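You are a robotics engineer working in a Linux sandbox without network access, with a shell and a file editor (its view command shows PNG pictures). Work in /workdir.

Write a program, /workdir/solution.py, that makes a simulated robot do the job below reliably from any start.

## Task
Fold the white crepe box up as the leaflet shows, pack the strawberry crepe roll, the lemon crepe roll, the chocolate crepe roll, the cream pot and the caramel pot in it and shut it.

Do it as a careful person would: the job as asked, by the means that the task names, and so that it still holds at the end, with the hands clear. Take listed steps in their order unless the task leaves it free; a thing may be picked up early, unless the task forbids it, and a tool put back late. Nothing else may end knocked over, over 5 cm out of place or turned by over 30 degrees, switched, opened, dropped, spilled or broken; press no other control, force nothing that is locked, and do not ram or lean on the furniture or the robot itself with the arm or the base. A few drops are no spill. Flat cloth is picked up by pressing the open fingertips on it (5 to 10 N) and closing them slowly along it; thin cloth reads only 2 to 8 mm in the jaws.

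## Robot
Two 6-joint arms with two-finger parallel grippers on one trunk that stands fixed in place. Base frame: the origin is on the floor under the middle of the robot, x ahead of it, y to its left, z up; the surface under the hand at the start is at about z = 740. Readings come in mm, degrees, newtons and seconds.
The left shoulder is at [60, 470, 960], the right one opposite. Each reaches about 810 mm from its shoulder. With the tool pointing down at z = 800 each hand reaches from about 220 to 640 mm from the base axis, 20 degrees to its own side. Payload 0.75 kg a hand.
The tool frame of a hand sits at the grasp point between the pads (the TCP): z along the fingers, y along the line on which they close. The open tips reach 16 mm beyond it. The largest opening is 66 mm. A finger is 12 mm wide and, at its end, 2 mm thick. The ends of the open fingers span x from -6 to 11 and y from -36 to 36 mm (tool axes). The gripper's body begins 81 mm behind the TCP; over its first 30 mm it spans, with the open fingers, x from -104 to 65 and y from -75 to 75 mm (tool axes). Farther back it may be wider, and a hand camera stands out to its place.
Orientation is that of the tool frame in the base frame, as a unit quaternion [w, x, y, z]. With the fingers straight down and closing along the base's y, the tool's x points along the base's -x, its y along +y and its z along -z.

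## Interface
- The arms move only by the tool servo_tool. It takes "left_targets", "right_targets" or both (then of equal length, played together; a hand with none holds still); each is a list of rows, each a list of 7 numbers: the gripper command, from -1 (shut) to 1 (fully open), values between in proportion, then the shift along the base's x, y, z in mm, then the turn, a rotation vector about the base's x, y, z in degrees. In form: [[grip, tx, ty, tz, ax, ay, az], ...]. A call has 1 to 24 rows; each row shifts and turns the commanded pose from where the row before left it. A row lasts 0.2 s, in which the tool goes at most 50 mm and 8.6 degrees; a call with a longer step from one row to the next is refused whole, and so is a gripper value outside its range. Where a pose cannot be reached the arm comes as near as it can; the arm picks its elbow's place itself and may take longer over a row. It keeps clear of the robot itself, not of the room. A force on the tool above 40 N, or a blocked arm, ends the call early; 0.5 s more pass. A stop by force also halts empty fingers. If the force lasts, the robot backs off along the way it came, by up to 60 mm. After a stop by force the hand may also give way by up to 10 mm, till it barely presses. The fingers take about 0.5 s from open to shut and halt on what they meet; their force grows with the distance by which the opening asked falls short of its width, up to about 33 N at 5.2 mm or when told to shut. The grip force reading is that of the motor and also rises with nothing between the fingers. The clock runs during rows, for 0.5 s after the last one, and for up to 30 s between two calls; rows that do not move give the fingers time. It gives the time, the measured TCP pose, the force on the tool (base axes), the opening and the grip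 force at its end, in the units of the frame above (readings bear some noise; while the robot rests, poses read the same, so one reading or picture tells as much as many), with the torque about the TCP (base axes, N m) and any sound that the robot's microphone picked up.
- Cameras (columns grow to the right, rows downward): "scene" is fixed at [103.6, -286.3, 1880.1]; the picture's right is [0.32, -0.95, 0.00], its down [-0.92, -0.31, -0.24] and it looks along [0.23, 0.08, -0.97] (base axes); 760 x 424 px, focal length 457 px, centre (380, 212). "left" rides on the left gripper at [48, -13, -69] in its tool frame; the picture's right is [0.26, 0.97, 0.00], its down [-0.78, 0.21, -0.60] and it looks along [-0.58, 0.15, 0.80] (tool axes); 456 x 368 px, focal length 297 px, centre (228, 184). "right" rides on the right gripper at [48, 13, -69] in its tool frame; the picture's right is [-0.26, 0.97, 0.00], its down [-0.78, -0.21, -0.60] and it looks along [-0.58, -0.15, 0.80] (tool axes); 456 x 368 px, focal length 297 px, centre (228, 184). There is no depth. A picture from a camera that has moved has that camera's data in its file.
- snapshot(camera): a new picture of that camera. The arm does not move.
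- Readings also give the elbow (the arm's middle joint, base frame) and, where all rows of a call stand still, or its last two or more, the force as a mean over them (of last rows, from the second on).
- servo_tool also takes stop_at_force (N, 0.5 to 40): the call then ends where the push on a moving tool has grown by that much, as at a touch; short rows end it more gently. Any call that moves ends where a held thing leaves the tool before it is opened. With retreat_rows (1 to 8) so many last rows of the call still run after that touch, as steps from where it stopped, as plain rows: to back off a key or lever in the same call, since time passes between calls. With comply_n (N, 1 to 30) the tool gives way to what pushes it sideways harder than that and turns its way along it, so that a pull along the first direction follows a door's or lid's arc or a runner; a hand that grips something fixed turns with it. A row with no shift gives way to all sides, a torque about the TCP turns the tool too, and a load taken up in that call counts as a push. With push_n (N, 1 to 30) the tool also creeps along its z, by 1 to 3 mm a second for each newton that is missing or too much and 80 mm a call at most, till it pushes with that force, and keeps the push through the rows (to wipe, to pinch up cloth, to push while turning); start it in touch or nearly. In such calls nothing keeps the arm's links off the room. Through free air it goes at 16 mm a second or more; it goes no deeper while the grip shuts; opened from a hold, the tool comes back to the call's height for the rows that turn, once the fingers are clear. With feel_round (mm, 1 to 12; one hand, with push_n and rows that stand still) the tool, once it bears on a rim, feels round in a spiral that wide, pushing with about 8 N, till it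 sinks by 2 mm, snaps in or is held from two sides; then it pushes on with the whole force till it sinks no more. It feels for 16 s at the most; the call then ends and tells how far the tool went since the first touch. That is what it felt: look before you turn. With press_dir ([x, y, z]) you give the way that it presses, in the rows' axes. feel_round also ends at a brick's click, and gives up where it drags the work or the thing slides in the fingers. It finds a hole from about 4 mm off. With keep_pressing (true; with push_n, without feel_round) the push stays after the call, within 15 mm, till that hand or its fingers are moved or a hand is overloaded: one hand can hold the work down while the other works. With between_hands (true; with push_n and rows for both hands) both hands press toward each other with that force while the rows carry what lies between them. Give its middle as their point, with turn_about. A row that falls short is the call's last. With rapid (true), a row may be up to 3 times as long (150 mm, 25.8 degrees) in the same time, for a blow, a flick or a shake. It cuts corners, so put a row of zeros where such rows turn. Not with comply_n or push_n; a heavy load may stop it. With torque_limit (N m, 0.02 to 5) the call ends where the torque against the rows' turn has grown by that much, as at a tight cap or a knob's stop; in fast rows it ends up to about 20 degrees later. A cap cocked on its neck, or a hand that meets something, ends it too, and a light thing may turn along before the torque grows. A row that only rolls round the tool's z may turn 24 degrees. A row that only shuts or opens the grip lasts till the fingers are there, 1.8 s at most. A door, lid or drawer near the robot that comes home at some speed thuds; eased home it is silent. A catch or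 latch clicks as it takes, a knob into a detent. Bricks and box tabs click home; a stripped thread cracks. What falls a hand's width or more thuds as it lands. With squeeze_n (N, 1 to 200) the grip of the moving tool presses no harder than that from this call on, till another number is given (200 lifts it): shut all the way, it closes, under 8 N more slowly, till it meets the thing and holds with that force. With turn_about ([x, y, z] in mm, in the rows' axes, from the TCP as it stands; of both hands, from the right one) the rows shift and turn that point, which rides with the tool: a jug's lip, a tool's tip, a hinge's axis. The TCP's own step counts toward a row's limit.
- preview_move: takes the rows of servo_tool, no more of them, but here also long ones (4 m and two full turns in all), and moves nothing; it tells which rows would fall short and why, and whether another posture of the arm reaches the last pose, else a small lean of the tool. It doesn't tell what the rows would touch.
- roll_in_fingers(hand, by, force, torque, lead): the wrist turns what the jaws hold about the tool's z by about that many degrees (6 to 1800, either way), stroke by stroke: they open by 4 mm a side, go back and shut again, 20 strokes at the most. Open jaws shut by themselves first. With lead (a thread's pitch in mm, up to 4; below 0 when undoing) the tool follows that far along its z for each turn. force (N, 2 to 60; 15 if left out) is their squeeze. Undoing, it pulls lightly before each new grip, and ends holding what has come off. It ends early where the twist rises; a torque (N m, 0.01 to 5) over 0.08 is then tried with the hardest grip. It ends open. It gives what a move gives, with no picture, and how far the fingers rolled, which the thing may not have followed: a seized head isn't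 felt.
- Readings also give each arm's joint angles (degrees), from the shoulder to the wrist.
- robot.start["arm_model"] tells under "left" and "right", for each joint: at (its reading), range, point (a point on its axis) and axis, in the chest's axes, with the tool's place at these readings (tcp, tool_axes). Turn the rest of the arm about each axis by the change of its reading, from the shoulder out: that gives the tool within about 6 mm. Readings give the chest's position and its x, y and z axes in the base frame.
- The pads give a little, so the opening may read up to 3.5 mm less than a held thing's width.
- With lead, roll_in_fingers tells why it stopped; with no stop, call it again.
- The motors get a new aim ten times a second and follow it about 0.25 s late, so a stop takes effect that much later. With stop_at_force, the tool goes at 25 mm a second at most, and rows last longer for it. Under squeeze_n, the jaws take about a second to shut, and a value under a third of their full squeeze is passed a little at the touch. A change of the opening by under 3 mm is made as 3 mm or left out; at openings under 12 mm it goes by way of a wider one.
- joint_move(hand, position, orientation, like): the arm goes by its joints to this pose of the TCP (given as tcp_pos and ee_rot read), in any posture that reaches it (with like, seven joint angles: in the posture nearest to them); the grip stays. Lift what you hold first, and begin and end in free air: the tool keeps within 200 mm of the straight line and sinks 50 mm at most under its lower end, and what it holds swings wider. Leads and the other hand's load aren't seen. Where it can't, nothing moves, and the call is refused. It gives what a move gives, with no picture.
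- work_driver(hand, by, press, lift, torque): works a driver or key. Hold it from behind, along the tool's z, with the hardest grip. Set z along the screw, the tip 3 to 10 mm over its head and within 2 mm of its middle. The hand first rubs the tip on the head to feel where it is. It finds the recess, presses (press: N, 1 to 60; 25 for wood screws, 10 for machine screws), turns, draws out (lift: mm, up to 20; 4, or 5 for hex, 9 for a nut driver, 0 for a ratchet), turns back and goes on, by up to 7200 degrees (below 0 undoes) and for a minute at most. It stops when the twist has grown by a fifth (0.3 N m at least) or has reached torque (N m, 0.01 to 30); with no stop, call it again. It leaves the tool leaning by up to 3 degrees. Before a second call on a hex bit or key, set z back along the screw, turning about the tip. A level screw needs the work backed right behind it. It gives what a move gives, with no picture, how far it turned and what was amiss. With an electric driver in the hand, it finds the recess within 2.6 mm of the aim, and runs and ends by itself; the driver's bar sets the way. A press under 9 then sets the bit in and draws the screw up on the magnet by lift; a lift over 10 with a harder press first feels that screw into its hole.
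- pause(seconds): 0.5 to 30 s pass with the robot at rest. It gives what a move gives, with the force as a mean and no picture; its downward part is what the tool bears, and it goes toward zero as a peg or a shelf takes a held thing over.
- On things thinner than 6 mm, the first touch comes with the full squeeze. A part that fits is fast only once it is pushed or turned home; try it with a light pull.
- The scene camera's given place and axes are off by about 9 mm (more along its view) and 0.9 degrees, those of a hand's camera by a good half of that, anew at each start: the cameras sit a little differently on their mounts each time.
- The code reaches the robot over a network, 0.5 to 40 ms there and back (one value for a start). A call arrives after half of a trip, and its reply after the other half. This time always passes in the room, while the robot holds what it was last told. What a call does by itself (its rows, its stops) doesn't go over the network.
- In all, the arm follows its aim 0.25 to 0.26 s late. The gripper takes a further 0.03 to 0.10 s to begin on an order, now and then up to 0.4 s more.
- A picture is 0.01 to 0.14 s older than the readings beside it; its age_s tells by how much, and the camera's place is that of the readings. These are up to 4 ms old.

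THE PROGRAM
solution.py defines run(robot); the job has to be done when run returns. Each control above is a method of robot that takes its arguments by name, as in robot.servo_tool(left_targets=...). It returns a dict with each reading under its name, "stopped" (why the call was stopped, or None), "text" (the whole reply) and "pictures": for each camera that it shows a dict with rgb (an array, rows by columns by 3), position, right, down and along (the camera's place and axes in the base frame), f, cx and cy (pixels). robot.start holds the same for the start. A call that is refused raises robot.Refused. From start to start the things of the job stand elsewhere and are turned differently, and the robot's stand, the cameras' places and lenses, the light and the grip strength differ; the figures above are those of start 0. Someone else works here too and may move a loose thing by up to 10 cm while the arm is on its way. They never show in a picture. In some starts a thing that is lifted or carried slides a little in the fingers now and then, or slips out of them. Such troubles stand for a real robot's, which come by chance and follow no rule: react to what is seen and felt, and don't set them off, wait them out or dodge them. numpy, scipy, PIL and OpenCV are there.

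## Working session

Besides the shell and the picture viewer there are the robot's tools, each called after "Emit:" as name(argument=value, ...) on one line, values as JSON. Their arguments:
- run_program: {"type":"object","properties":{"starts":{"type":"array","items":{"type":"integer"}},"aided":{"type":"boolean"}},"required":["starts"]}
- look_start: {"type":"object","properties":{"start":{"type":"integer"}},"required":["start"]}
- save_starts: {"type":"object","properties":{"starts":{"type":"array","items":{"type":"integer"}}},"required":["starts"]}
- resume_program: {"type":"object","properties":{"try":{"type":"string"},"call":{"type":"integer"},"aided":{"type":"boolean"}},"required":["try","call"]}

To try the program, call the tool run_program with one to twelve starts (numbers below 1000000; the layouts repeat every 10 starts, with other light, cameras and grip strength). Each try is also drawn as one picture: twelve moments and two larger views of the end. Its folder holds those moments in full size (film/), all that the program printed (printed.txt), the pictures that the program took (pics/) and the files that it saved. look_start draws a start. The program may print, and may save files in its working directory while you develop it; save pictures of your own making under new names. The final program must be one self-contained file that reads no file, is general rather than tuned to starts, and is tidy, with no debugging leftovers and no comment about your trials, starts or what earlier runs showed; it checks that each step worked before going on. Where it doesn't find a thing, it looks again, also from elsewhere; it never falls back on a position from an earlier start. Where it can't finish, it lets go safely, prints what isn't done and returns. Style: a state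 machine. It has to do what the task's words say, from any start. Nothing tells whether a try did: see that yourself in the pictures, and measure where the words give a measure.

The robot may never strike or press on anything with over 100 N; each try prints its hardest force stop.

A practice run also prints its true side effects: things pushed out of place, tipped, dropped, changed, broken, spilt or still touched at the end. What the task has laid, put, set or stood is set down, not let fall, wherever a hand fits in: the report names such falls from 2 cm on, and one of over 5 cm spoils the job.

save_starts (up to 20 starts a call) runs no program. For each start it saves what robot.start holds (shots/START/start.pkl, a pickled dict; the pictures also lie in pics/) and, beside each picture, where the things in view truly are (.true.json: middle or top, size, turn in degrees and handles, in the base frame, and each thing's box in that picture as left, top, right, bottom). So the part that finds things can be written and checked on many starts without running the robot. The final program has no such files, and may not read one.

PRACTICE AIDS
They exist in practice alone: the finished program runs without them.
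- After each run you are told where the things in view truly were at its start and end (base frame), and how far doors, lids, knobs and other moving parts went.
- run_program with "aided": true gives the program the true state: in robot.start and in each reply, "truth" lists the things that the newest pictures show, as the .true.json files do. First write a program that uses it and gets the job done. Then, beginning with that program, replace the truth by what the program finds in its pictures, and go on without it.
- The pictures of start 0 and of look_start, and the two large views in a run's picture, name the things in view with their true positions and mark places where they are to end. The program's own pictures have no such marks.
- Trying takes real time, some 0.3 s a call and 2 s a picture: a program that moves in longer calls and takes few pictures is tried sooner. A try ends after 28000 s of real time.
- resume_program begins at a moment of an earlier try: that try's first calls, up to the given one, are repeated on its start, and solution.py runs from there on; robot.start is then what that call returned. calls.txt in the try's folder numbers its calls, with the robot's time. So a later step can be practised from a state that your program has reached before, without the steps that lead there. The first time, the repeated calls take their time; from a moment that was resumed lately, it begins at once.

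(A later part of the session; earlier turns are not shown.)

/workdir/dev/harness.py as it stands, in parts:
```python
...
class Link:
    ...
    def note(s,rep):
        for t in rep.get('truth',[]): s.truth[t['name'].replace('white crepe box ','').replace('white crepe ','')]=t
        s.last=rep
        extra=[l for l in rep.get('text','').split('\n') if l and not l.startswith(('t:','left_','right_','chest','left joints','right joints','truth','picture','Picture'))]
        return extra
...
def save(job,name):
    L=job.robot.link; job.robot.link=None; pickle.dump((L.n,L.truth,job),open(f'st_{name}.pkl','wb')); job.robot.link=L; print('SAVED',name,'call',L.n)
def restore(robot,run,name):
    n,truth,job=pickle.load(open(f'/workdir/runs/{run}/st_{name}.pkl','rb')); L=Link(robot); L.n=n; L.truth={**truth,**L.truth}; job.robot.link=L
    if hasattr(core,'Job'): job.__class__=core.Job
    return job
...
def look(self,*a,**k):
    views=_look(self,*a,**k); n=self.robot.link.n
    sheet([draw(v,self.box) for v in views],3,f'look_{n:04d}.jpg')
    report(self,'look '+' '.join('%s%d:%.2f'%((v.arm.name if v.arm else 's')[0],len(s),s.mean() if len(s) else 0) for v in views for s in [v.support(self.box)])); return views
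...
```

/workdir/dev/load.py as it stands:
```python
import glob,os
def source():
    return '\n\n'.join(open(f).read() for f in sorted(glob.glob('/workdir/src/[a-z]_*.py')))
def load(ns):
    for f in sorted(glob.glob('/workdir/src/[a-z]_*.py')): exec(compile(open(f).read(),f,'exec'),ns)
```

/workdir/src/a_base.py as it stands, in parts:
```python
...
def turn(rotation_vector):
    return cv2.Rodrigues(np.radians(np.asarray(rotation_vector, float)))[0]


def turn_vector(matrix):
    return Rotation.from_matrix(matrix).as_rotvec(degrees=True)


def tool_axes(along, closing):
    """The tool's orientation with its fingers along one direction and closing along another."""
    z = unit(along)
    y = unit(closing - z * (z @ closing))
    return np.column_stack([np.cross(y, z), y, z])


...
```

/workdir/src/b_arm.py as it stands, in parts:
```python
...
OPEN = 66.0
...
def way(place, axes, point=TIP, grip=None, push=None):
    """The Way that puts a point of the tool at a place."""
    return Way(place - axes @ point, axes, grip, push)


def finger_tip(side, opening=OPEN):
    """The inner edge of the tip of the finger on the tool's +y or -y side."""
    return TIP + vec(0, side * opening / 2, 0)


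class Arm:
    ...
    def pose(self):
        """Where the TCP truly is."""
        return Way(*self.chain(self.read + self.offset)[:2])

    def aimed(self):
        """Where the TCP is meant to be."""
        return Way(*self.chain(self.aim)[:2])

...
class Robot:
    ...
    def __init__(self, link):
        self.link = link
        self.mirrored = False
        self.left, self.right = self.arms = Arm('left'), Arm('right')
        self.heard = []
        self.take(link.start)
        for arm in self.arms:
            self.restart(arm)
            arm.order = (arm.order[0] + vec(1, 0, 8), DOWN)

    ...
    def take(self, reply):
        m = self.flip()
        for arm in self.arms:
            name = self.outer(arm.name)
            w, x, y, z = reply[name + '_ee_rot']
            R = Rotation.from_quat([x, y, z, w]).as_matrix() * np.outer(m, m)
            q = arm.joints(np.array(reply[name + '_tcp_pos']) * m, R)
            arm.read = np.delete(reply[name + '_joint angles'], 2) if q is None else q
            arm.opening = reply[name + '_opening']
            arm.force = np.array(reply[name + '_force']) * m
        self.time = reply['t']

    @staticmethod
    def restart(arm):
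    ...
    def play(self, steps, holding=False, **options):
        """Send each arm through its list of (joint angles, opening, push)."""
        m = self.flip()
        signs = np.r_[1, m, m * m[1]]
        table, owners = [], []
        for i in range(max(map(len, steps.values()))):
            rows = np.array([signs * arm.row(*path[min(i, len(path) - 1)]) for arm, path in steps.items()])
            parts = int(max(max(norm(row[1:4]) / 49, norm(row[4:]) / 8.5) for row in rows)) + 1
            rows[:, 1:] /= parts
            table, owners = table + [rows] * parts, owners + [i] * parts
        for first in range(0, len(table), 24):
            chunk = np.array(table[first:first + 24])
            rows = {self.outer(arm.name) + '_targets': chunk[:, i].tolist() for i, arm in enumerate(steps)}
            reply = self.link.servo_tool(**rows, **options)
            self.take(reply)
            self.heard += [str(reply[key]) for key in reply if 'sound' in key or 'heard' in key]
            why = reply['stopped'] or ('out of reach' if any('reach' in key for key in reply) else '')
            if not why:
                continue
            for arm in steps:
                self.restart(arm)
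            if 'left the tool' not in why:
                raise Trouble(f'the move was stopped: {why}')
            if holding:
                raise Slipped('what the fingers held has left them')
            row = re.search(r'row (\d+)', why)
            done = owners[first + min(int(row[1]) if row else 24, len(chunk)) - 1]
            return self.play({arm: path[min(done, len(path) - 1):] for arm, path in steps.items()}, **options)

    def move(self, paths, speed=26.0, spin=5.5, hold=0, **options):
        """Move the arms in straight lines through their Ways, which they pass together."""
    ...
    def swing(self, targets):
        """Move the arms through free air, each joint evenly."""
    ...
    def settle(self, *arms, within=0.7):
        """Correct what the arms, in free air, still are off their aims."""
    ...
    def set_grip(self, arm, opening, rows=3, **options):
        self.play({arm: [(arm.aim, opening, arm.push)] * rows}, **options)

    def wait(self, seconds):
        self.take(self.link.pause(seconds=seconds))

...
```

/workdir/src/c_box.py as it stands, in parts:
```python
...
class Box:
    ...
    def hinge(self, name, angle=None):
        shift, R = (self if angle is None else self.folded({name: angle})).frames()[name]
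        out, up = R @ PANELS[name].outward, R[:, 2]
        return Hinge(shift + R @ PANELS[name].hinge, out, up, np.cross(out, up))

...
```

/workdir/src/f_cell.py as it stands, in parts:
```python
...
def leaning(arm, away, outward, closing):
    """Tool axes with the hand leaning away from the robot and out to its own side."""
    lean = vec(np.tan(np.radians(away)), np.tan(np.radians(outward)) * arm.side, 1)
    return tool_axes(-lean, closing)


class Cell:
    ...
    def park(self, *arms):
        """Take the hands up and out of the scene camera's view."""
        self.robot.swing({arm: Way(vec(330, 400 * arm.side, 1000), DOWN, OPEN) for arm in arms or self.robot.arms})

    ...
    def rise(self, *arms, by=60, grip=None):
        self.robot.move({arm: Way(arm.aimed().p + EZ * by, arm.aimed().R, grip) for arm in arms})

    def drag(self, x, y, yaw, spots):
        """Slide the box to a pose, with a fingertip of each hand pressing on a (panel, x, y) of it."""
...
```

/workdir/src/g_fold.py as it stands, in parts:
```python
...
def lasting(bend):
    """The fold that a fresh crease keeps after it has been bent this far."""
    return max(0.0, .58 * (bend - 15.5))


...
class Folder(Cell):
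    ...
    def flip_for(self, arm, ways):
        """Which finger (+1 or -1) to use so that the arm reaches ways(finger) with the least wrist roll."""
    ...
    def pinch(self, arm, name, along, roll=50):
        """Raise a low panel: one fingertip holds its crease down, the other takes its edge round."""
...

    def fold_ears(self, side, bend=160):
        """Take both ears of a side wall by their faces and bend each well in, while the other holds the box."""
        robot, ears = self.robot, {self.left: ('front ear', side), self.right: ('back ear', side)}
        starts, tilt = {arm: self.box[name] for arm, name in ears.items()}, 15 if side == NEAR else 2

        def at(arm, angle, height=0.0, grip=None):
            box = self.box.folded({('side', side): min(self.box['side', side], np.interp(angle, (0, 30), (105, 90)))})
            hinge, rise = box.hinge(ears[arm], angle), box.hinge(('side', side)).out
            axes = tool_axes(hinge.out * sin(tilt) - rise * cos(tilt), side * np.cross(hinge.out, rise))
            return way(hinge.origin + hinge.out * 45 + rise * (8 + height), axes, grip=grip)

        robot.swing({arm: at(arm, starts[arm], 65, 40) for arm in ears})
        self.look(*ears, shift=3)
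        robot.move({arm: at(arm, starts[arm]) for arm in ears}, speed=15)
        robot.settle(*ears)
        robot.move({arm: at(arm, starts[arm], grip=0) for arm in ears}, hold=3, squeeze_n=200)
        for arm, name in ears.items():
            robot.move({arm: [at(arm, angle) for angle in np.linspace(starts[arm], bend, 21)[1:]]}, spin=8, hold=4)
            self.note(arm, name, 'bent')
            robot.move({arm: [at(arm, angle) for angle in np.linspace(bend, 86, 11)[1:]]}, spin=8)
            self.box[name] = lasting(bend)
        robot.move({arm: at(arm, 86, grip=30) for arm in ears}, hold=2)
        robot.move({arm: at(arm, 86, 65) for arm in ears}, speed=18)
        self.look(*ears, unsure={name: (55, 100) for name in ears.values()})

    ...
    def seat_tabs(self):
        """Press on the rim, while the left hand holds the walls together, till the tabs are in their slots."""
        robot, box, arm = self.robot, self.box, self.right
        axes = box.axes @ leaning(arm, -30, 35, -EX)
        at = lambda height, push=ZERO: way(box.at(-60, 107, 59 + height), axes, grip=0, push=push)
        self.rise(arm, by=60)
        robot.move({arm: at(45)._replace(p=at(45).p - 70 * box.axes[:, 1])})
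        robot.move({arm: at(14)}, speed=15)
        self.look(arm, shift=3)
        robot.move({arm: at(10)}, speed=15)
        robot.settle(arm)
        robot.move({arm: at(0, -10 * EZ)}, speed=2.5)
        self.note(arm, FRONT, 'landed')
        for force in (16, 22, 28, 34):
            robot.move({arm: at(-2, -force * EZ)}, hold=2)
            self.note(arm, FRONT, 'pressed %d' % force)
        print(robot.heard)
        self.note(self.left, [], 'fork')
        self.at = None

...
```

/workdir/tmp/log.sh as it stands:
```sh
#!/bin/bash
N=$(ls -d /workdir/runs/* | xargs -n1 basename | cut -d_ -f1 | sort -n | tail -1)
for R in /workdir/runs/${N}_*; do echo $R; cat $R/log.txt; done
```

Emit:
resume_program(try="074_start3", call=279, aided=true)

```text
start 3: the program ran to its end; ended at 528 s after 11 calls; force stops 0; side effects: none; picture: runs/075_start3/film.png
truly, at the start (base frame, mm): white crepe box middle [446.0, 94.0, 741.0], turned -174.0 degrees; strawberry crepe roll middle [510.0, 460.0, 750.0], turned 2.0 degrees; white crepe box inside top [446.0, 93.0, 743.0], turned -174.0 degrees; lemon crepe roll middle [376.0, 347.0, 750.0], turned 18.0 degrees; chocolate crepe roll middle [641.0, -338.0, 750.0], turned 161.0 degrees; cream pot middle [482.0, -394.0, 750.0], turned 10.0 degrees; caramel pot middle [545.0, -498.0, 750.0], turned -169.0 degrees; white crepe box right side middle [319.0, 81.0, 741.0], turned to 0.0 degrees (shut 90.0, open 0.0); white crepe box right back ear middle [332.0, -51.0, 741.0], turned to 0.0 degrees (shut 90.0, open 0.0); white crepe box right lid wing middle [356.0, -181.0, 741.0], turned to 0.0 degrees (shut 90.0, open 0.0); white crepe box right front ear middle [305.0, 213.0, 741.0],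 turned to -0.0 degrees (shut 90.0, open 0.0); white crepe box back wall middle [460.0, -38.0, 741.0], turned to -0.0 degrees (shut 90.0, open 0.0); white crepe box front wall middle [433.0, 227.0, 741.0], turned to -0.0 degrees (shut 90.0, open 0.0); white crepe box lid middle [473.0, -166.0, 741.0], turned to 0.0 degrees (shut 90.0, open 0.0); white crepe box wall top middle [430.0, 257.0, 741.0], turned to -0.0 degrees (shut 90.0, open 0.0); white crepe box inner wall middle [427.0, 286.0, 741.0], turned to 0.0 degrees (shut 90.0, open 0.0)
truly, at the end (base frame, mm): white crepe box middle [388.0, 9.0, 742.0], turned 179.0 degrees; strawberry crepe roll middle [510.0, 460.0, 750.0], turned 2.0 degrees; white crepe box inside top [388.0, 7.0, 743.0], turned 179.0 degrees; lemon crepe roll middle [366.0, 381.0, 750.0], turned 0.0 degrees; chocolate crepe roll middle [641.0, -338.0, 750.0], turned 161.0 degrees; cream pot middle [488.0, -395.0, 750.0], turned 8.0 degrees; caramel pot middle [545.0, -498.0, 750.0], turned -169.0 degrees; white crepe box right front ear middle [316.0, 117.0, 771.0], turned to 84.0 degrees (shut 90.0, open 0.0); white crepe box left front ear middle [465.0, 113.0, 771.0], turned to 85.0 degrees (shut 90.0, open 0.0); white crepe box inner wall middle [391.0, 123.0, 796.0], turned to 74.4 degrees (shut 90.0, open 0.0); white crepe box wall top middle [391.0, 149.0, 787.0], turned to 40.0 degrees (shut 90.0, open 0.0); white crepe box front wall middle [391.0, 132.0, 762.0], turned to 51.7 degrees (shut 90.0, open 0.0); white crepe box right side middle [284.0, 12.0, 768.0], turned to 84.7 degrees (shut 90.0, open 0.0); white crepe box left side middle [492.0, 7.0, 768.0], turned to 84.4 degrees (shut 90.0, open 0.0); white crepe box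 right back ear middle [311.0, -94.0, 771.0], turned to 85.7 degrees (shut 90.0, open 0.0); white crepe box left back ear middle [460.0, -99.0, 771.0], turned to 83.1 degrees (shut 90.0, open 0.0)
truly, parts that move: white crepe box right side turns from 90 (shut) to 0 (open) degrees: 0 at the start, 0 to 88.4 on the way, 84.7 at the end; white crepe box right back ear turns from 90 (shut) to 0 (open) degrees: 0 at the start, 0 to 85.8 on the way, 85.7 at the end; white crepe box right lid wing turns from 90 (shut) to 0 (open) degrees: 0 at the start, 0 to 0 on the way, 0 at the end; white crepe box right front ear turns from 90 (shut) to 0 (open) degrees: -0 at the start, -0 to 89.6 on the way, 84 at the end; white crepe box back wall turns from 90 (shut) to 0 (open) degrees: -0 at the start, -0.9 to -0 on the way, -0 at the end; white crepe box front wall turns from 90 (shut) to 0 (open) degrees: -0 at the start, -0 to 89.8 on the way, 51.7 at the end; white crepe box lid turns from 90 (shut) to 0 (open) degrees: 0 at the start, 0 to 0 on the way, 0 at the end; white crepe box wall top turns from 90 (shut) to 0 (open) degrees: -0 at the start, -0 to 70.5 on the way, 40 at the end
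```

```bash
cd /workdir; tmp/log.sh
```

```text
/workdir/runs/075_start3
[284] landed l at [450.3 111.6 797.6] err [-1.5  1.2  0.1] F [-0.3  0.5 14. ] ex [ 1.  -0.8 -6.1] op 14.4 front=89.8 rim=70.2 inner=107.8 sN=88.3 feN=89.6 feF=89.9
[285] press 14 l at [450.3 111.5 797.5] err [-1.4  1.1  1. ] F [ 2.6 -1.1 21. ] ex [ -0.9   0.9 -10.3] op 14.4 front=89.8 rim=70.3 inner=107.7 sN=88.3 feN=89.6 feF=89.9
[285]  r at [327.8 116.4 799.8] err [1.5 0.9 2.8] F [-1.8 -4.2 32. ] ex [ -1.  -2. -30.] op 0.0
[]
[286] press 20 l at [450.2 111.5 797.5] err [-1.5  1.1  1. ] F [ 3.7 -2.3 26.2] ex [ -0.9   1.  -16.1] op 14.1 front=89.8 rim=70.4 inner=107.6 sN=88.3 feN=89.6 feF=89.9
[286]  r at [327.8 116.4 799.7] err [1.5 0.9 2.7] F [-1.7 -2.4 31.3] ex [ -1.2  -2.3 -29.8] op 0.0
[]
[287] press 26 l at [450.3 111.6 797.6] err [-1.5  1.2  1.1] F [ 7.6 -6.5 31.1] ex [ -2.5   2.5 -20.2] op 14.1 front=89.8 rim=70.4 inner=107.5 sN=88.4 feN=89.6 feF=89.9
[287]  r at [327.8 116.4 799.7] err [1.6 1.  2.7] F [-1.6 -3.5 31.9] ex [ -2.3  -4.6 -28.4] op 0.0
[]
[288] press 32 l at [450.3 111.6 797.6] err [-1.4  1.2  1.1] F [ 2.  -0.4 32. ] ex [ -4.1   3.9 -18.5] op 14.1 front=89.7 rim=70.5 inner=107.4 sN=88.4 feN=89.6 feF=89.9
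[288]  r at [327.8 116.4 799.7] err [1.6 1.  2.7] F [-1.6 -2.9 32.5] ex [ -2.3  -4.6 -28.4] op 0.0
[]
SAVED both call 288
[289] left off r at [327.5 116.8 799.9] err [1.3 1.3 2.9] F [-2.3 -3.6 32.2] ex [ -2.1  -4.4 -28. ] op 0.0 front=89.7 rim=70.2 inner=107.6 sN=88.3 feN=89.6 feF=89.9
[290] right off r at [325.7 113.6 819.3] err [-0.5 -1.8 -7.7] F [ 0.2  0.4 -5.7] ex [-1.6 -3.4  4.6] op 0.0 front=51.7 rim=40.0 inner=74.4 sN=84.7 feN=84.1 feF=89.9
```

```bash
cd /workdir; cat > solution.py <<'E'
import sys; sys.path.insert(0,'/workdir/dev')
from harness import *
@experiment
def run(robot):
    j=restore(robot,'068_start3','seated'); r=j.robot; L,R=r.arms
    W=R.aimed()
    for sq in (3,5):
        r.move({R:W._replace(p=W.p+5*EZ,push=-2*EZ)},hold=1); j.note(R,FRONT,'eased')
        r.set_grip(L,15,4)
        r.set_grip(L,0,10,squeeze_n=sq); j.note(R,FRONT,'shut'); j.note(L,[],''); print(r.link.last['left_grasp_force'])
        for f in (15,24,32):
            r.move({R:W._replace(push=-f*EZ)},hold=3); j.note(R,FRONT,'pressed'); print(r.heard, L.opening)
        r.wait(3); j.note(R,FRONT,'waited')
    r.set_grip(L,40,4,squeeze_n=200); j.note(R,FRONT,'open'); save(j,'open')
    j.rise(R,by=50); j.note(R,FRONT,'off'); print(r.heard)
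E
```

```text
(no output)
```

Emit:
resume_program(try="068_start3", call=262, aided=true)

```text
start 3: the program ran to its end; ended at 518 s after 16 calls; force stops 0; side effects: none; picture: runs/076_start3/film.png
truly, at the start (base frame, mm): white crepe box middle [446.0, 94.0, 741.0], turned -174.0 degrees; strawberry crepe roll middle [510.0, 460.0, 750.0], turned 2.0 degrees; white crepe box inside top [446.0, 93.0, 743.0], turned -174.0 degrees; lemon crepe roll middle [376.0, 347.0, 750.0], turned 18.0 degrees; chocolate crepe roll middle [641.0, -338.0, 750.0], turned 161.0 degrees; cream pot middle [482.0, -394.0, 750.0], turned 10.0 degrees; caramel pot middle [545.0, -498.0, 750.0], turned -169.0 degrees; white crepe box right side middle [319.0, 81.0, 741.0], turned to 0.0 degrees (shut 90.0, open 0.0); white crepe box right back ear middle [332.0, -51.0, 741.0], turned to 0.0 degrees (shut 90.0, open 0.0); white crepe box right lid wing middle [356.0, -181.0, 741.0], turned to 0.0 degrees (shut 90.0, open 0.0); white crepe box right front ear middle [305.0, 213.0, 741.0], turned to -0.0 degrees (shut 90.0, open 0.0); white crepe box back wall middle [460.0, -38.0, 741.0], turned to -0.0 degrees (shut 90.0, open 0.0); white crepe box front wall middle [433.0, 227.0, 741.0], turned to -0.0 degrees (shut 90.0, open 0.0); white crepe box lid middle [473.0, -166.0, 741.0], turned to 0.0 degrees (shut 90.0, open 0.0); white crepe box wall top middle [430.0, 257.0, 741.0], turned to -0.0 degrees (shut 90.0, open 0.0); white crepe box inner wall middle [427.0, 286.0, 741.0], turned to 0.0 degrees (shut 90.0, open 0.0)
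truly, at the end (base frame, mm): white crepe box middle [388.0, 12.0, 742.0], turned 179.0 degrees; strawberry crepe roll middle [510.0, 460.0, 750.0], turned 2.0 degrees; lemon crepe roll middle [366.0, 381.0, 750.0], turned 0.0 degrees; chocolate crepe roll middle [641.0, -338.0, 750.0], turned 161.0 degrees; cream pot middle [488.0, -395.0, 750.0], turned 8.0 degrees; caramel pot middle [545.0, -498.0, 750.0], turned -169.0 degrees; white crepe box inner wall middle [391.0, 112.0, 769.0], turned to 98.1 degrees (shut 90.0, open 0.0); white crepe box front wall middle [391.0, 119.0, 768.0], turned to 89.5 degrees (shut 90.0, open 0.0); white crepe box wall top middle [391.0, 116.0, 795.0], turned to 81.1 degrees (shut 90.0, open 0.0); white crepe box left side middle [490.0, 10.0, 768.0], turned to 88.8 degrees (shut 90.0, open 0.0); white crepe box left back ear middle [459.0, -96.0, 769.0], turned to 83.0 degrees (shut 90.0, open 0.0); white crepe box right back ear middle [313.0, -91.0, 769.0], turned to 85.7 degrees (shut 90.0, open 0.0); white crepe box back wall middle [385.0, -121.0, 742.0], turned to -0.1 degrees (shut 90.0, open 0.0); white crepe box lid middle [382.0, -249.0, 741.0], turned to 0.1 degrees (shut 90.0, open 0.0); white crepe box left lid wing middle [500.0, -255.0, 742.0], turned to 0.4 degrees (shut 90.0, open 0.0); white crepe box right lid wing middle [264.0, -250.0, 742.0], turned to 0.1 degrees (shut 90.0, open 0.0)
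truly, parts that move: white crepe box right side turns from 90 (shut) to 0 (open) degrees: 0 at the start, 0 to 88.8 on the way, 88.8 at the end; white crepe box right back ear turns from 90 (shut) to 0 (open) degrees: 0 at the start, 0 to 85.8 on the way, 85.7 at the end; white crepe box right lid wing turns from 90 (shut) to 0 (open) degrees: 0 at the start, 0 to 0.1 on the way, 0.1 at the end; white crepe box right front ear turns from 90 (shut) to 0 (open) degrees: -0 at the start, -0 to 89.9 on the way, 89.6 at the end; white crepe box back wall turns from 90 (shut) to 0 (open) degrees: -0 at the start, -1.8 to -0 on the way, -0.1 at the end; white crepe box front wall turns from 90 (shut) to 0 (open) degrees: -0 at the start, -0 to 90.4 on the way, 89.5 at the end; white crepe box lid turns from 90 (shut) to 0 (open) degrees: 0 at the start, 0 to 0.1 on the way, 0.1 at the end; white crepe box wall top turns from 90 (shut) to 0 (open) degrees: -0 at the start, -0 to 81.1 on the way, 81.1 at the end
```

```bash
cd /workdir; tmp/log.sh
```

```text
/workdir/runs/076_start3
[263] eased r at [326.6 114.3 800.7] err [ 0.3 -1.2 -1.3] F [-0.3  1.7 -0.4] ex [ 1.2  2.8 -3.1] op 0.0 front=90.3 rim=62.9 inner=116.8 sN=88.1 feN=89.9 feF=89.9
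[265] shut r at [326.7 113.8 800.6] err [ 0.5 -1.7 -1.4] F [ 0.8  2.  -2.8] ex [ 2.2  5.2 -3.4] op 0.0 front=90.4 rim=55.6 inner=120.4 sN=87.9 feN=89.9 feF=89.9
[265]  l at [427.3 110.9 758.5] err [-5.6  2.   0.2] F [ 0.4 -0.7  0.6] ex [ 20.4 -19.2 -25.3] op 10.9
3.8
[266] pressed r at [327.7 114.6 798.9] err [ 1.5 -0.9  1.9] F [-1.7 -4.1 21. ] ex [ -1.8  -3.3 -17.5] op 0.0 front=90.2 rim=61.4 inner=116.3 sN=88.0 feN=89.8 feF=89.9
[] 10.6
[267] pressed r at [328.  113.4 797. ] err [ 1.7 -2.1 -0. ] F [-1.1 -1.4 28.5] ex [ -3.1  -5.7 -24.2] op 0.0 front=89.7 rim=78.8 inner=101.5 sN=88.7 feN=89.6 feF=89.9
[] 9.0
[268] pressed r at [328.  113.5 796.9] err [ 1.8 -2.  -0.1] F [-0.9 -4.2 31.2] ex [ -4.2  -8.1 -24. ] op 0.0 front=89.7 rim=80.0 inner=100.4 sN=88.7 feN=89.6 feF=89.9
[] 9.0
!! 269 ['heard: click, click']
[269] waited r at [328.1 113.5 796.8] err [ 1.9 -2.  -0.2] F [-1.4 -4.2 31.6] ex [ -4.4  -8.5 -23.7] op 0.0 front=89.6 rim=80.2 inner=100.2 sN=88.8 feN=89.6 feF=89.9
[270] eased r at [327.  110.8 795.8] err [ 0.8 -4.7 -6.2] F [ 2.1  1.4 -3.6] ex [-0.4  0.1 -0.2] op 0.0 front=89.7 rim=80.2 inner=100.2 sN=88.8 feN=89.6 feF=89.9
[272] shut r at [327.2 111.1 796.9] err [ 0.9 -4.4 -5.1] F [ 0.9  4.6 -3.4] ex [ 1.7  4.6 -2.4] op 0.0 front=89.9 rim=78.3 inner=102.0 sN=88.7 feN=89.6 feF=89.9
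[272]  l at [427.5 112.3 757.8] err [-5.4  3.5 -0.5] F [ 1.1 -1.3  2.1] ex [ 20.6 -19.7 -24.8] op 9.0
11.0
[273] pressed r at [328.  111.1 795.3] err [ 1.7 -4.4 -1.7] F [-4.1 -8.8 20. ] ex [  3.5   9.  -16.5] op 0.0 front=89.7 rim=78.3 inner=102.0 sN=88.7 feN=89.6 feF=89.9
[] 9.0
[274] pressed r at [328.3 111.7 795.2] err [ 2.1 -3.8 -1.8] F [ -4.6 -10.9  32.2] ex [  1.1   3.3 -30.9] op 0.0 front=89.7 rim=78.4 inner=101.9 sN=88.7 feN=89.6 feF=89.9
[] 9.0
[275] pressed r at [328.1 111.7 795.4] err [ 1.9 -3.8 -1.6] F [ -4.8 -12.4  32.3] ex [  1.4   4.  -32.6] op 0.0 front=89.7 rim=78.6 inner=101.8 sN=88.7 feN=89.6 feF=89.9
[] 9.0
[276] waited r at [328.2 112.  795.4] err [ 1.9 -3.5 -1.6] F [ -4.5 -11.1  33. ] ex [  0.    1.1 -30.2] op 0.0 front=89.7 rim=78.9 inner=101.5 sN=88.7 feN=89.6 feF=89.9
[277] open r at [328.3 112.2 795.3] err [ 2.  -3.3 -1.7] F [-3.3 -9.2 31.6] ex [  0.   1. -30.] op 0.0 front=89.5 rim=80.4 inner=98.7 sN=88.7 feN=89.6 feF=89.9
SAVED open call 277
[278] off r at [327.5 114.2 840.6] err [ 1.3 -1.3 -6.4] F [ 0.7  0.6 -5.2] ex [0.4 1.4 1.2] op 0.0 front=89.5 rim=81.1 inner=98.1 sN=88.8 feN=89.6 feF=89.9
[]
```

```bash
cd /workdir; python3 - <<'E'
s=open('src/b_arm.py').read()
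s=s.replace("""            self.heard += [str(reply[key]) for key in reply if 'sound' in key or 'heard' in key]\n""","")
s=s.replace("""        self.time = reply['t']\n""","""        self.time = reply['t']\n        self.clicks += sum(line.count('click') for line in reply['text'].splitlines() if line.startswith('heard'))\n""")
s=s.replace("self.heard = []","self.clicks = 0")
open('src/b_arm.py','w').write(s)
s=open('src/g_fold.py').read()
s=s.replace("    def fold_ears(self",'''    def hem(self, arm, name, along, bend, seconds=0):
        """Fold a raised panel nearly flat: one fingertip holds the card inside it, the other finger closes over it."""
        robot, start = self.robot, self.box[name]
        flat = self.box.hinge(name, 0)
        plane = np.array([flat.out, flat.up])
        lip = lambda angle: plane @ (self.box.lip(name, angle) - flat.origin)
        inset = min(OPEN - 5 - lip(start)[0], (4 - lip(bend) @ vec(cos(50), sin(50))) / cos(50))
        foot = vec(-inset, CARD / 2 - 1)
        bend = next(angle for angle in np.arange(bend, 90, -1) if (lip(angle) - foot) @ vec(cos(50), sin(50)) > 3)

        def at(flip, angle, height=0.0, wide=0.0, push=None):
            flat = self.box.hinge(name, 0)
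            lean = np.interp(angle, (max(start, 60), 140), (0, 50))
            closing, rising = vec(cos(lean), sin(lean)), vec(-sin(lean), cos(lean))
            face = lip(angle) - np.linspace(0, 40, 41)[:, None] * vec(cos(angle), sin(angle)) - foot
            opening = max(face[face @ rising >= 0] @ closing)
            axes = turn(flat.axis * lean) @ tool_axes(-flat.up, flat.out * flip)
            place = flat.origin + flat.axis * along + flat.out * foot[0] + flat.up * (foot[1] + height)
            opening = min(OPEN, opening + wide)
            return way(place, axes, finger_tip(-flip, opening), opening, push)

        flip = self.flip_for(arm, lambda flip: [at(flip, start), at(flip, bend), at(flip, start, 90)])
        robot.swing({arm: at(flip, start, 100, 12)})
        self.look(arm, shift=3)
        robot.move({arm: at(flip, start, 9, 12)}, speed=15)
        robot.settle(arm)
        robot.move({arm: at(flip, start, 0, 12, -13 * EZ)}, speed=2.5)
        self.note(arm, name, 'landed inset %d bend %d' % (inset, bend))
        for a, b in ((start, 60), (60, 90), (90, 130), (130, bend)):
            if b > a:
                robot.move({arm: [at(flip, angle, 0, -2.5, -16 * EZ) for angle in np.arange(max(a, start), b + 4, 4).clip(0, b)]}, squeeze_n=20)
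                self.note(arm, name, 'hem %d' % b)
        robot.move({arm: at(flip, bend, 0, -3, -16 * EZ)}, hold=3)
        self.note(arm, name, 'flat')
        if seconds:
            robot.wait(seconds)
        robot.move({arm: [at(flip, angle, 0, 2, -8 * EZ) for angle in np.linspace(bend, 75, 12)]}, squeeze_n=200)
        robot.move({arm: [at(flip, 75, 4, 12), at(flip, 75, 100, 12)]}, speed=18)
        self.box[name] = lasting(bend) + 5
        self.look(arm, unsure={name: (start, 115)})

    def fold_ears(self''')
s=s.replace("        print(robot.heard)\n","")
open('src/g_fold.py','w').write(s)
E
sed -i 's/    if hasattr(core,.Job.): job.__class__=core.Job/    job.__class__=core.Job; job.robot.__dict__.setdefault("clicks",0)/' dev/harness.py
cat > solution.py <<'E'
import sys; sys.path.insert(0,'/workdir/dev')
from harness import *
@experiment
def run(robot):
    j=restore(robot,'076_start3','open'); r=j.robot; L,R=r.arms; box=j.box
    box['front'],box['rim'],box['inner']=89.5,81,98; box['side',NEAR]=box['side',FAR]=89; box['front ear',NEAR]=box['front ear',FAR]=89.5
    j.rise(R,by=50); j.rise(L,by=90,grip=66); j.park(); j.look('scene',shift=8); save(j,'latched')
    j.drag(410,90,0,{L:('base',0,10),R:('lid',0,-260)}); j.park(L); j.look('scene',R,shift=10); save(j,'placed3')
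    w=('wing',NEAR)
    for _ in range(4):
        if j.box[w]>27: break
        j.pinch(R,w,-30)
    save(j,'wpinched')
    j.hem(R,w,-30,168); save(j,'whem')
E
```

```text
(no output)
```

Emit:
resume_program(try="076_start3", call=277, aided=true)

```text
start 3: the program ran to its end; ended at 532 s after 8 calls; force stops 1, the hardest at 40 N; side effects: takeaway is still touched; picture: runs/077_start3/film.png
truly, at the start (base frame, mm): white crepe box middle [446.0, 94.0, 741.0], turned -174.0 degrees; strawberry crepe roll middle [510.0, 460.0, 750.0], turned 2.0 degrees; white crepe box inside top [446.0, 93.0, 743.0], turned -174.0 degrees; lemon crepe roll middle [376.0, 347.0, 750.0], turned 18.0 degrees; chocolate crepe roll middle [641.0, -338.0, 750.0], turned 161.0 degrees; cream pot middle [482.0, -394.0, 750.0], turned 10.0 degrees; caramel pot middle [545.0, -498.0, 750.0], turned -169.0 degrees; white crepe box right side middle [319.0, 81.0, 741.0], turned to 0.0 degrees (shut 90.0, open 0.0); white crepe box right back ear middle [332.0, -51.0, 741.0], turned to 0.0 degrees (shut 90.0, open 0.0); white crepe box right lid wing middle [356.0, -181.0, 741.0], turned to 0.0 degrees (shut 90.0, open 0.0); white crepe box right front ear middle [305.0, 213.0, 741.0], turned to -0.0 degrees (shut 90.0, open 0.0); white crepe box back wall middle [460.0, -38.0, 741.0], turned to -0.0 degrees (shut 90.0, open 0.0); white crepe box front wall middle [433.0, 227.0, 741.0], turned to -0.0 degrees (shut 90.0, open 0.0); white crepe box lid middle [473.0, -166.0, 741.0], turned to 0.0 degrees (shut 90.0, open 0.0); white crepe box wall top middle [430.0, 257.0, 741.0], turned to -0.0 degrees (shut 90.0, open 0.0); white crepe box inner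 wall middle [427.0, 286.0, 741.0], turned to 0.0 degrees (shut 90.0, open 0.0)
truly, at the end (base frame, mm): white crepe box middle [389.0, 12.0, 741.0], turned 179.0 degrees; strawberry crepe roll middle [510.0, 460.0, 750.0], turned 2.0 degrees; lemon crepe roll middle [366.0, 381.0, 750.0], turned 0.0 degrees; chocolate crepe roll middle [641.0, -338.0, 750.0], turned 161.0 degrees; cream pot middle [488.0, -395.0, 750.0], turned 8.0 degrees; caramel pot middle [545.0, -498.0, 750.0], turned -169.0 degrees; white crepe box lid middle [384.0, -249.0, 741.0], turned to 0.0 degrees (shut 90.0, open 0.0); white crepe box inner wall middle [391.0, 112.0, 769.0], turned to 98.1 degrees (shut 90.0, open 0.0); white crepe box front wall middle [392.0, 119.0, 768.0], turned to 89.5 degrees (shut 90.0, open 0.0); white crepe box wall top middle [392.0, 116.0, 795.0], turned to 81.1 degrees (shut 90.0, open 0.0); white crepe box right side middle [287.0, 15.0, 768.0], turned to 88.8 degrees (shut 90.0, open 0.0); white crepe box left side middle [491.0, 10.0, 768.0], turned to 88.8 degrees (shut 90.0, open 0.0); white crepe box right lid wing middle [265.0, -250.0, 742.0], turned to 0.1 degrees (shut 90.0, open 0.0); white crepe box left lid wing middle [502.0, -255.0, 742.0], turned to 0.4 degrees (shut 90.0, open 0.0); white crepe box back wall middle [386.0, -121.0, 741.0], turned to -0.0 degrees (shut 90.0, open 0.0); white crepe box lid flap middle [381.0, -372.0, 742.0], turned to 0.2 degrees (shut 90.0, open 0.0)
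truly, parts that move: white crepe box right side turns from 90 (shut) to 0 (open) degrees: 0 at the start, 0 to 88.8 on the way, 88.8 at the end; white crepe box right back ear turns from 90 (shut) to 0 (open) degrees: 0 at the start, 0 to 85.8 on the way, 85.7 at the end; white crepe box right lid wing turns from 90 (shut) to 0 (open) degrees: 0 at the start, 0 to 0.1 on the way, 0.1 at the end; white crepe box right front ear turns from 90 (shut) to 0 (open) degrees: -0 at the start, -0 to 89.9 on the way, 89.6 at the end; white crepe box back wall turns from 90 (shut) to 0 (open) degrees: -0 at the start, -1.8 to -0 on the way, -0 at the end; white crepe box front wall turns from 90 (shut) to 0 (open) degrees: -0 at the start, -0 to 90.4 on the way, 89.5 at the end; white crepe box lid turns from 90 (shut) to 0 (open) degrees: 0 at the start, 0 to 0.1 on the way, 0 at the end; white crepe box wall top turns from 90 (shut) to 0 (open) degrees: -0 at the start, -0 to 81.1 on the way, 81.1 at the end
ABORTED
```

```bash
cd /workdir; tmp/log.sh
```

```text
/workdir/runs/077_start3
[281 t524] look s317:0.79 box [384.   11.4  -0.3] [388.0, 12.0, 742.0] 179.0  front=91/90 rim=81/81 inner=98/98 sN=87/89 feN=90/90 beN=86/86 sF=98/89 feF=90/90 beF=84/83
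SAVED latched call 281
!! 285 ['stops so far: 1, the hardest at 40 N', 'stopped in row 2 (right hand): the force on the tool passed its limit at 40 N (the readings are from after the stop); the commanded pose is now the measured one']
ok('scene',R,shift=10); save(j,'placed3')
    ~~~~~~^^^^^^^^^^^^^^^^^^^^^^^^^^^^^^^^^^^^^^^^^^^^^
  File "/workdir/src/f_cell.py", line 112, in drag
    self.robot.move({arm: [step[arm]._replace(push=pushes[arm]) for step in path[1:]] for arm in spots}, speed=8)
    ~~~~~~~~~~~~~~~^^^^^^^^^^^^^^^^^^^^^^^^^^^^^^^^^^^^^^^^^^^^^^^^^^^^^^^^^^^^^^^^^^^^^^^^^^^^^^^^^^^^^^^^^^^^^^
  File "/workdir/src/b_arm.py", line 231, in move
    self.play({arm: path + path[-1:] * hold for arm, path in steps.items()}, **options)
    ~~~~~~~~~^^^^^^^^^^^^^^^^^^^^^^^^^^^^^^^^^^^^^^^^^^^^^^^^^^^^^^^^^^^^^^^^^^^^^^^^^^
  File "/workdir/src/b_arm.py", line 205, in play
    raise Trouble(f'the move was stopped: {why}')
core.Trouble: the move was stopped: stopped in row 2 (right hand): the force on the tool passed its limit at 40 N (the readings are from after the stop); the commanded pose is now the measured one
```

```bash
cd /workdir; cat > tmp/t2.py <<'E'
import sys; sys.path.insert(0,'/workdir/dev')
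from core import *
np.set_printoptions(precision=2)
for run,name in (('059_start3','creased'),('064_start3','ears'),('068_start3','forked'),('076_start3','open'),('077_start3','latched')):
    n,t,j=pickle.load(open(f'/workdir/runs/{run}/st_{name}.pkl','rb'))
    for a in j.robot.arms: print(run,name,a.name,'trim',a.trim,'err',a.pose().p-a.aimed().p,'qerr',a.read+a.offset-a.aim,'off',a.offset)
E
python3 tmp/t2.py; tail -8 runs/077_start3/calls.txt | cut -c1-400
```

```text
059_start3 creased left trim [ 0.04  0.56 -0.36  0.05  0.3  -0.49] err [ 1.97 -2.91  4.11] qerr [ 0.12 -0.   -0.86  0.13  0.45 -0.09] off [-0.91  0.13 -0.38  3.19 -0.2   0.89]
059_start3 creased right trim [0. 0. 0. 0. 0. 0.] err [-0.09 -0.03  3.63] qerr [ 0.01 -0.65  0.37  0.12 -0.33 -0.22] off [ 1.53  0.52 -0.63 -3.37 -1.08  1.17]
064_start3 ears left trim [-0.23  0.31  0.77  0.21 -0.37 -1.08] err [2.97 1.08 2.97] qerr [-0.03  1.18 -2.77 -0.75  2.63 -0.2 ] off [-0.91  0.13 -0.38  3.19 -0.2   0.89]
064_start3 ears right trim [-0.21  1.07 -2.73  0.4   2.06 -0.15] err [-2.38  0.43 -3.16] qerr [ 0.13  0.88 -0.97  0.18  1.25  0.11] off [ 1.53  0.52 -0.63 -3.37 -1.08  1.17]
068_start3 forked left trim [-0.4   1.05  0.85  1.82  0.42 -3.49] err [-6.15 -1.59  1.05] qerr [ 0.26  0.47 -1.14  0.99  2.49 -2.34] off [-0.91  0.13 -0.38  3.19 -0.2   0.89]
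068_start3 forked right trim [-0.12 -0.4  -0.8  -1.38  0.53  1.56] err [ 0.67 -1.39  0.13] qerr [-0.1  -0.1   0.07 -0.37  0.04  0.81] off [ 1.53  0.52 -0.63 -3.37 -1.08  1.17]
076_start3 open left trim [-0.4   1.05  0.85  1.82  0.42 -3.49] err [-4.56  4.01 -0.9 ] qerr [-0.23  0.36 -0.48  0.77  2.25 -2.6 ] off [-0.91  0.13 -0.38  3.19 -0.2   0.89]
076_start3 open right trim [-0.29  0.29 -0.99  1.9   0.42 -2.2 ] err [ 1.93 -3.16 -1.73] qerr [-0.15 -0.07  0.48 -1.16  0.09  1.08] off [ 1.53  0.52 -0.63 -3.37 -1.08  1.17]
077_start3 latched left trim [-0.4   1.05  0.85  1.82  0.42 -3.49] err [-4.07 -5.41 -0.07] qerr [ 0.72  0.86 -0.79  0.81  1.94 -1.47] off [-0.91  0.13 -0.38  3.19 -0.2   0.89]
077_start3 latched right trim [-0.29  0.29 -0.99  1.9   0.42 -2.2 ] err [-0.95  3.05  1.4 ] qerr [-0.58 -0.18 -0.09  1.76  0.14 -2.34] off [ 1.53  0.52 -0.63 -3.37 -1.08  1.17]
278 518.2 s servo_tool
279 519.6 s servo_tool
280 524.5 s servo_tool
281 524.6 s snapshot
282 528.0 s servo_tool
283 529.4 s servo_tool
284 530.7 s servo_tool
285 531.6 s servo_tool
```

```bash
cd /workdir; cat > solution.py <<'E'
import sys; sys.path.insert(0,'/workdir/dev')
from harness import *
@experiment
def run(robot):
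    j=restore(robot,'077_start3','latched'); r=j.robot; L,R=r.arms; box=j.box
    np.set_printoptions(precision=1)
    print([k for k in robot.start])
    for rows in ([[1,0,0,0,0,0,0]],[[1,900,0,0,0,0,0]]):
        rep=robot.preview_move(left_targets=rows,right_targets=rows); print(rep['text'][:900], [k for k in rep])
    print(L.order[0],R.order[0])
    for a in r.arms: a.trim[:]=0
    for x,y,z,aw,out,roll in ((400,200,900,0,0,0),(380,250,850,-5,20,0),(500,300,850,0,0,90),(330,200,850,0,45,0),(400,250,880,0,0,-90)):
        r.swing({a:Way(vec(x,y*a.side,z),leaning(a,aw,out,turn(EZ*roll*a.side)@EY)) for a in r.arms})
        for a in r.arms: print(a.name[0],a.pose().p-a.aimed().p,turn_vector(a.pose().R@a.aimed().R.T),a.read+a.offset-a.aim,a.sense,a.aim)
E
```

```text
(no output)
```

Emit:
resume_program(try="077_start3", call=281, aided=true)

```text
start 3: the program ran to its end; ended at 540 s after 7 calls; force stops 0; side effects: none; picture: runs/078_start3/film.png
truly, at the start (base frame, mm): white crepe box middle [446.0, 94.0, 741.0], turned -174.0 degrees; strawberry crepe roll middle [510.0, 460.0, 750.0], turned 2.0 degrees; white crepe box inside top [446.0, 93.0, 743.0], turned -174.0 degrees; lemon crepe roll middle [376.0, 347.0, 750.0], turned 18.0 degrees; chocolate crepe roll middle [641.0, -338.0, 750.0], turned 161.0 degrees; cream pot middle [482.0, -394.0, 750.0], turned 10.0 degrees; caramel pot middle [545.0, -498.0, 750.0], turned -169.0 degrees; white crepe box right side middle [319.0, 81.0, 741.0], turned to 0.0 degrees (shut 90.0, open 0.0); white crepe box right back ear middle [332.0, -51.0, 741.0], turned to 0.0 degrees (shut 90.0, open 0.0); white crepe box right lid wing middle [356.0, -181.0, 741.0], turned to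 0.0 degrees (shut 90.0, open 0.0); white crepe box right front ear middle [305.0, 213.0, 741.0], turned to -0.0 degrees (shut 90.0, open 0.0); white crepe box back wall middle [460.0, -38.0, 741.0], turned to -0.0 degrees (shut 90.0, open 0.0); white crepe box front wall middle [433.0, 227.0, 741.0], turned to -0.0 degrees (shut 90.0, open 0.0); white crepe box lid middle [473.0, -166.0, 741.0], turned to 0.0 degrees (shut 90.0, open 0.0); white crepe box wall top middle [430.0, 257.0, 741.0], turned to -0.0 degrees (shut 90.0, open 0.0); white crepe box inner wall middle [427.0, 286.0, 741.0], turned to 0.0 degrees (shut 90.0, open 0.0)
truly, at the end (base frame, mm): white crepe box middle [388.0, 12.0, 742.0], turned 179.0 degrees; strawberry crepe roll middle [510.0, 460.0, 750.0], turned 2.0 degrees; white crepe box inside top [388.0, 11.0, 743.0], turned 179.0 degrees; lemon crepe roll middle [366.0, 381.0, 750.0], turned 0.0 degrees; chocolate crepe roll middle [641.0, -338.0, 750.0], turned 161.0 degrees; caramel pot middle [545.0, -498.0, 750.0], turned -169.0 degrees; white crepe box lid middle [382.0, -249.0, 741.0], turned to 0.1 degrees (shut 90.0, open 0.0); white crepe box wall top middle [391.0, 116.0, 795.0], turned to 81.1 degrees (shut 90.0, open 0.0); white crepe box left lid wing middle [500.0, -255.0, 742.0], turned to 0.4 degrees (shut 90.0, open 0.0); white crepe box front wall middle [391.0, 119.0, 768.0], turned to 89.5 degrees (shut 90.0, open 0.0); white crepe box lid flap middle [379.0, -372.0, 742.0], turned to 0.1 degrees (shut 90.0, open 0.0); white crepe box inner wall middle [391.0, 112.0, 769.0], turned to 98.1 degrees (shut 90.0, open 0.0); white crepe box right lid wing middle [264.0, -250.0, 742.0], turned to 0.1 degrees (shut 90.0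, open 0.0); white crepe box back wall middle [385.0, -121.0, 742.0], turned to -0.1 degrees (shut 90.0, open 0.0); white crepe box left front ear middle [463.0, 114.0, 769.0], turned to 89.6 degrees (shut 90.0, open 0.0); white crepe box right front ear middle [318.0, 117.0, 769.0], turned to 89.6 degrees (shut 90.0, open 0.0)
truly, parts that move: white crepe box right side turns from 90 (shut) to 0 (open) degrees: 0 at the start, 0 to 88.8 on the way, 88.8 at the end; white crepe box right back ear turns from 90 (shut) to 0 (open) degrees: 0 at the start, 0 to 85.7 on the way, 85.7 at the end; white crepe box right lid wing turns from 90 (shut) to 0 (open) degrees: 0 at the start, 0 to 0.1 on the way, 0.1 at the end; white crepe box right front ear turns from 90 (shut) to 0 (open) degrees: -0 at the start, -0 to 89.6 on the way, 89.6 at the end; white crepe box back wall turns from 90 (shut) to 0 (open) degrees: -0 at the start, -1.4 to -0 on the way, -0.1 at the end; white crepe box front wall turns from 90 (shut) to 0 (open) degrees: -0 at the start, -0 to 89.5 on the way, 89.5 at the end; white crepe box lid turns from 90 (shut) to 0 (open) degrees: 0 at the start, 0 to 0.1 on the way, 0.1 at the end; white crepe box wall top turns from 90 (shut) to 0 (open) degrees: -0 at the start, -0 to 81.1 on the way, 81.1 at the end
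```

```bash
cd /workdir; tmp/log.sh
```

```text
/workdir/runs/078_start3
['stopped', 'text', 't', 'left_tcp_pos', 'left_ee_rot', 'left_force', 'left_ft_torque', 'left_opening', 'left_grasp_force', 'left_joint angles', 'left_elbow', 'right_tcp_pos', 'right_ee_rot', 'right_force', 'right_ft_torque', 'right_opening', 'right_grasp_force', 'right_joint angles', 'right_elbow', 'chest position', 'chest axes', 'taken', 'truth', 'pictures', 'arm_model']
every row is in reach ['stopped', 'text', 'every row is in reach', 'truth', 'pictures']
left hand would fall short: row 1 (row 1: the arm is stretched; short by 620.0 mm and 0.0 degrees; no clear posture reaches the last pose from here)
right hand would fall short: row 1 (row 1: the arm is stretched; short by 612.0 mm and 0.0 degrees; no clear posture reaches the last pose from here) ['stopped', 'text', 'left hand would fall short', 'right hand would fall short', 'truth', 'pictures']
[323.1 405.6 995.9] [ 323.7 -392.1 1010.3]
l [ 3.3 -3.1 10.3] [ 1.  -0.3  0.2] [ 0.5  0.3 -2.5 -1.   2.7  1. ] [ 1.  1. -1. -1. -1.  1.] [38.5 20.3 93.5 -0.  66.2 38.5]
r [-4.6 -4.1 -4.8] [0.2 0.2 0.2] [-0.2 -0.7  2.   0.3 -1.3 -0.5] [ 1.  1. -1.  1. -1.  1.] [38.5 20.3 93.5  0.  66.2 38.5]
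l [ 2.8 -2.9  8.7] [ 0.9 -0.   0.7] [ 0.7 -0.6 -1.5 -2.9  1.6  4.1] [-1. -1.  1.  1. -1. -1.] [ 26.6  11.8 121.1  26.7  36.6   5.5]
r [-4.6 -2.1 -4.4] [-0.1  0.2  0.2] [ 0.  -0.   1.2  0.5 -0.8 -0.8] [-1. -1.  1.  1. -1. -1.] [ 26.6  11.8 121.1  26.7  36.6   5.5]
l [ 3.8 -2.3  8.8] [0.1 0.8 0.3] [-0.   0.5 -2.7  0.3  3.   0.2] [-1.  1. -1. -1.  1.  1.] [ 21.1  30.9  86.4  -0.   62.8 111.1]
r [-2.8 -2.1 -5. ] [0.3 0.1 0.4] [-0.2 -0.1  1.3  0.3 -1.2 -0.8] [-1.  1. -1. -1.  1.  1.] [ 21.1  30.9  86.4   0.   62.8 111.1]
l [ 2.5 -3.3  9.5] [0.8 0.4 0.6] [ 0.7 -1.5 -1.2 -3.3 -0.3  5.5] [ 1. -1.  1.  1. -1. -1.] [ 25.5  13.5 131.7  76.5  41.  -38.4]
r [-2.7 -2.7 -4.9] [-0.3  0.1  0. ] [-0.1  0.4  0.7  0.7 -0.3 -1.2] [ 1. -1.  1.  1. -1. -1.] [ 25.5  13.5 131.7  76.5  41.  -38.4]
l [ 1.5 -4.  10.9] [-0.2 -0.5  0.5] [ 0.4 -0.7 -1.2 -0.1  1.4  1. ] [ 1.  1. -1. -1.  1. -1.] [ 32.9  17.1 102.8  -0.   60.1 -57.1]
r [-3.8 -3.5 -5.7] [-0.2  0.1 -0.2] [-0.1 -0.2  1.5 -0.1 -1.2  0.1] [ 1.  1. -1. -1.  1. -1.] [ 32.9  17.1 102.8   0.   60.1 -57.1]
```

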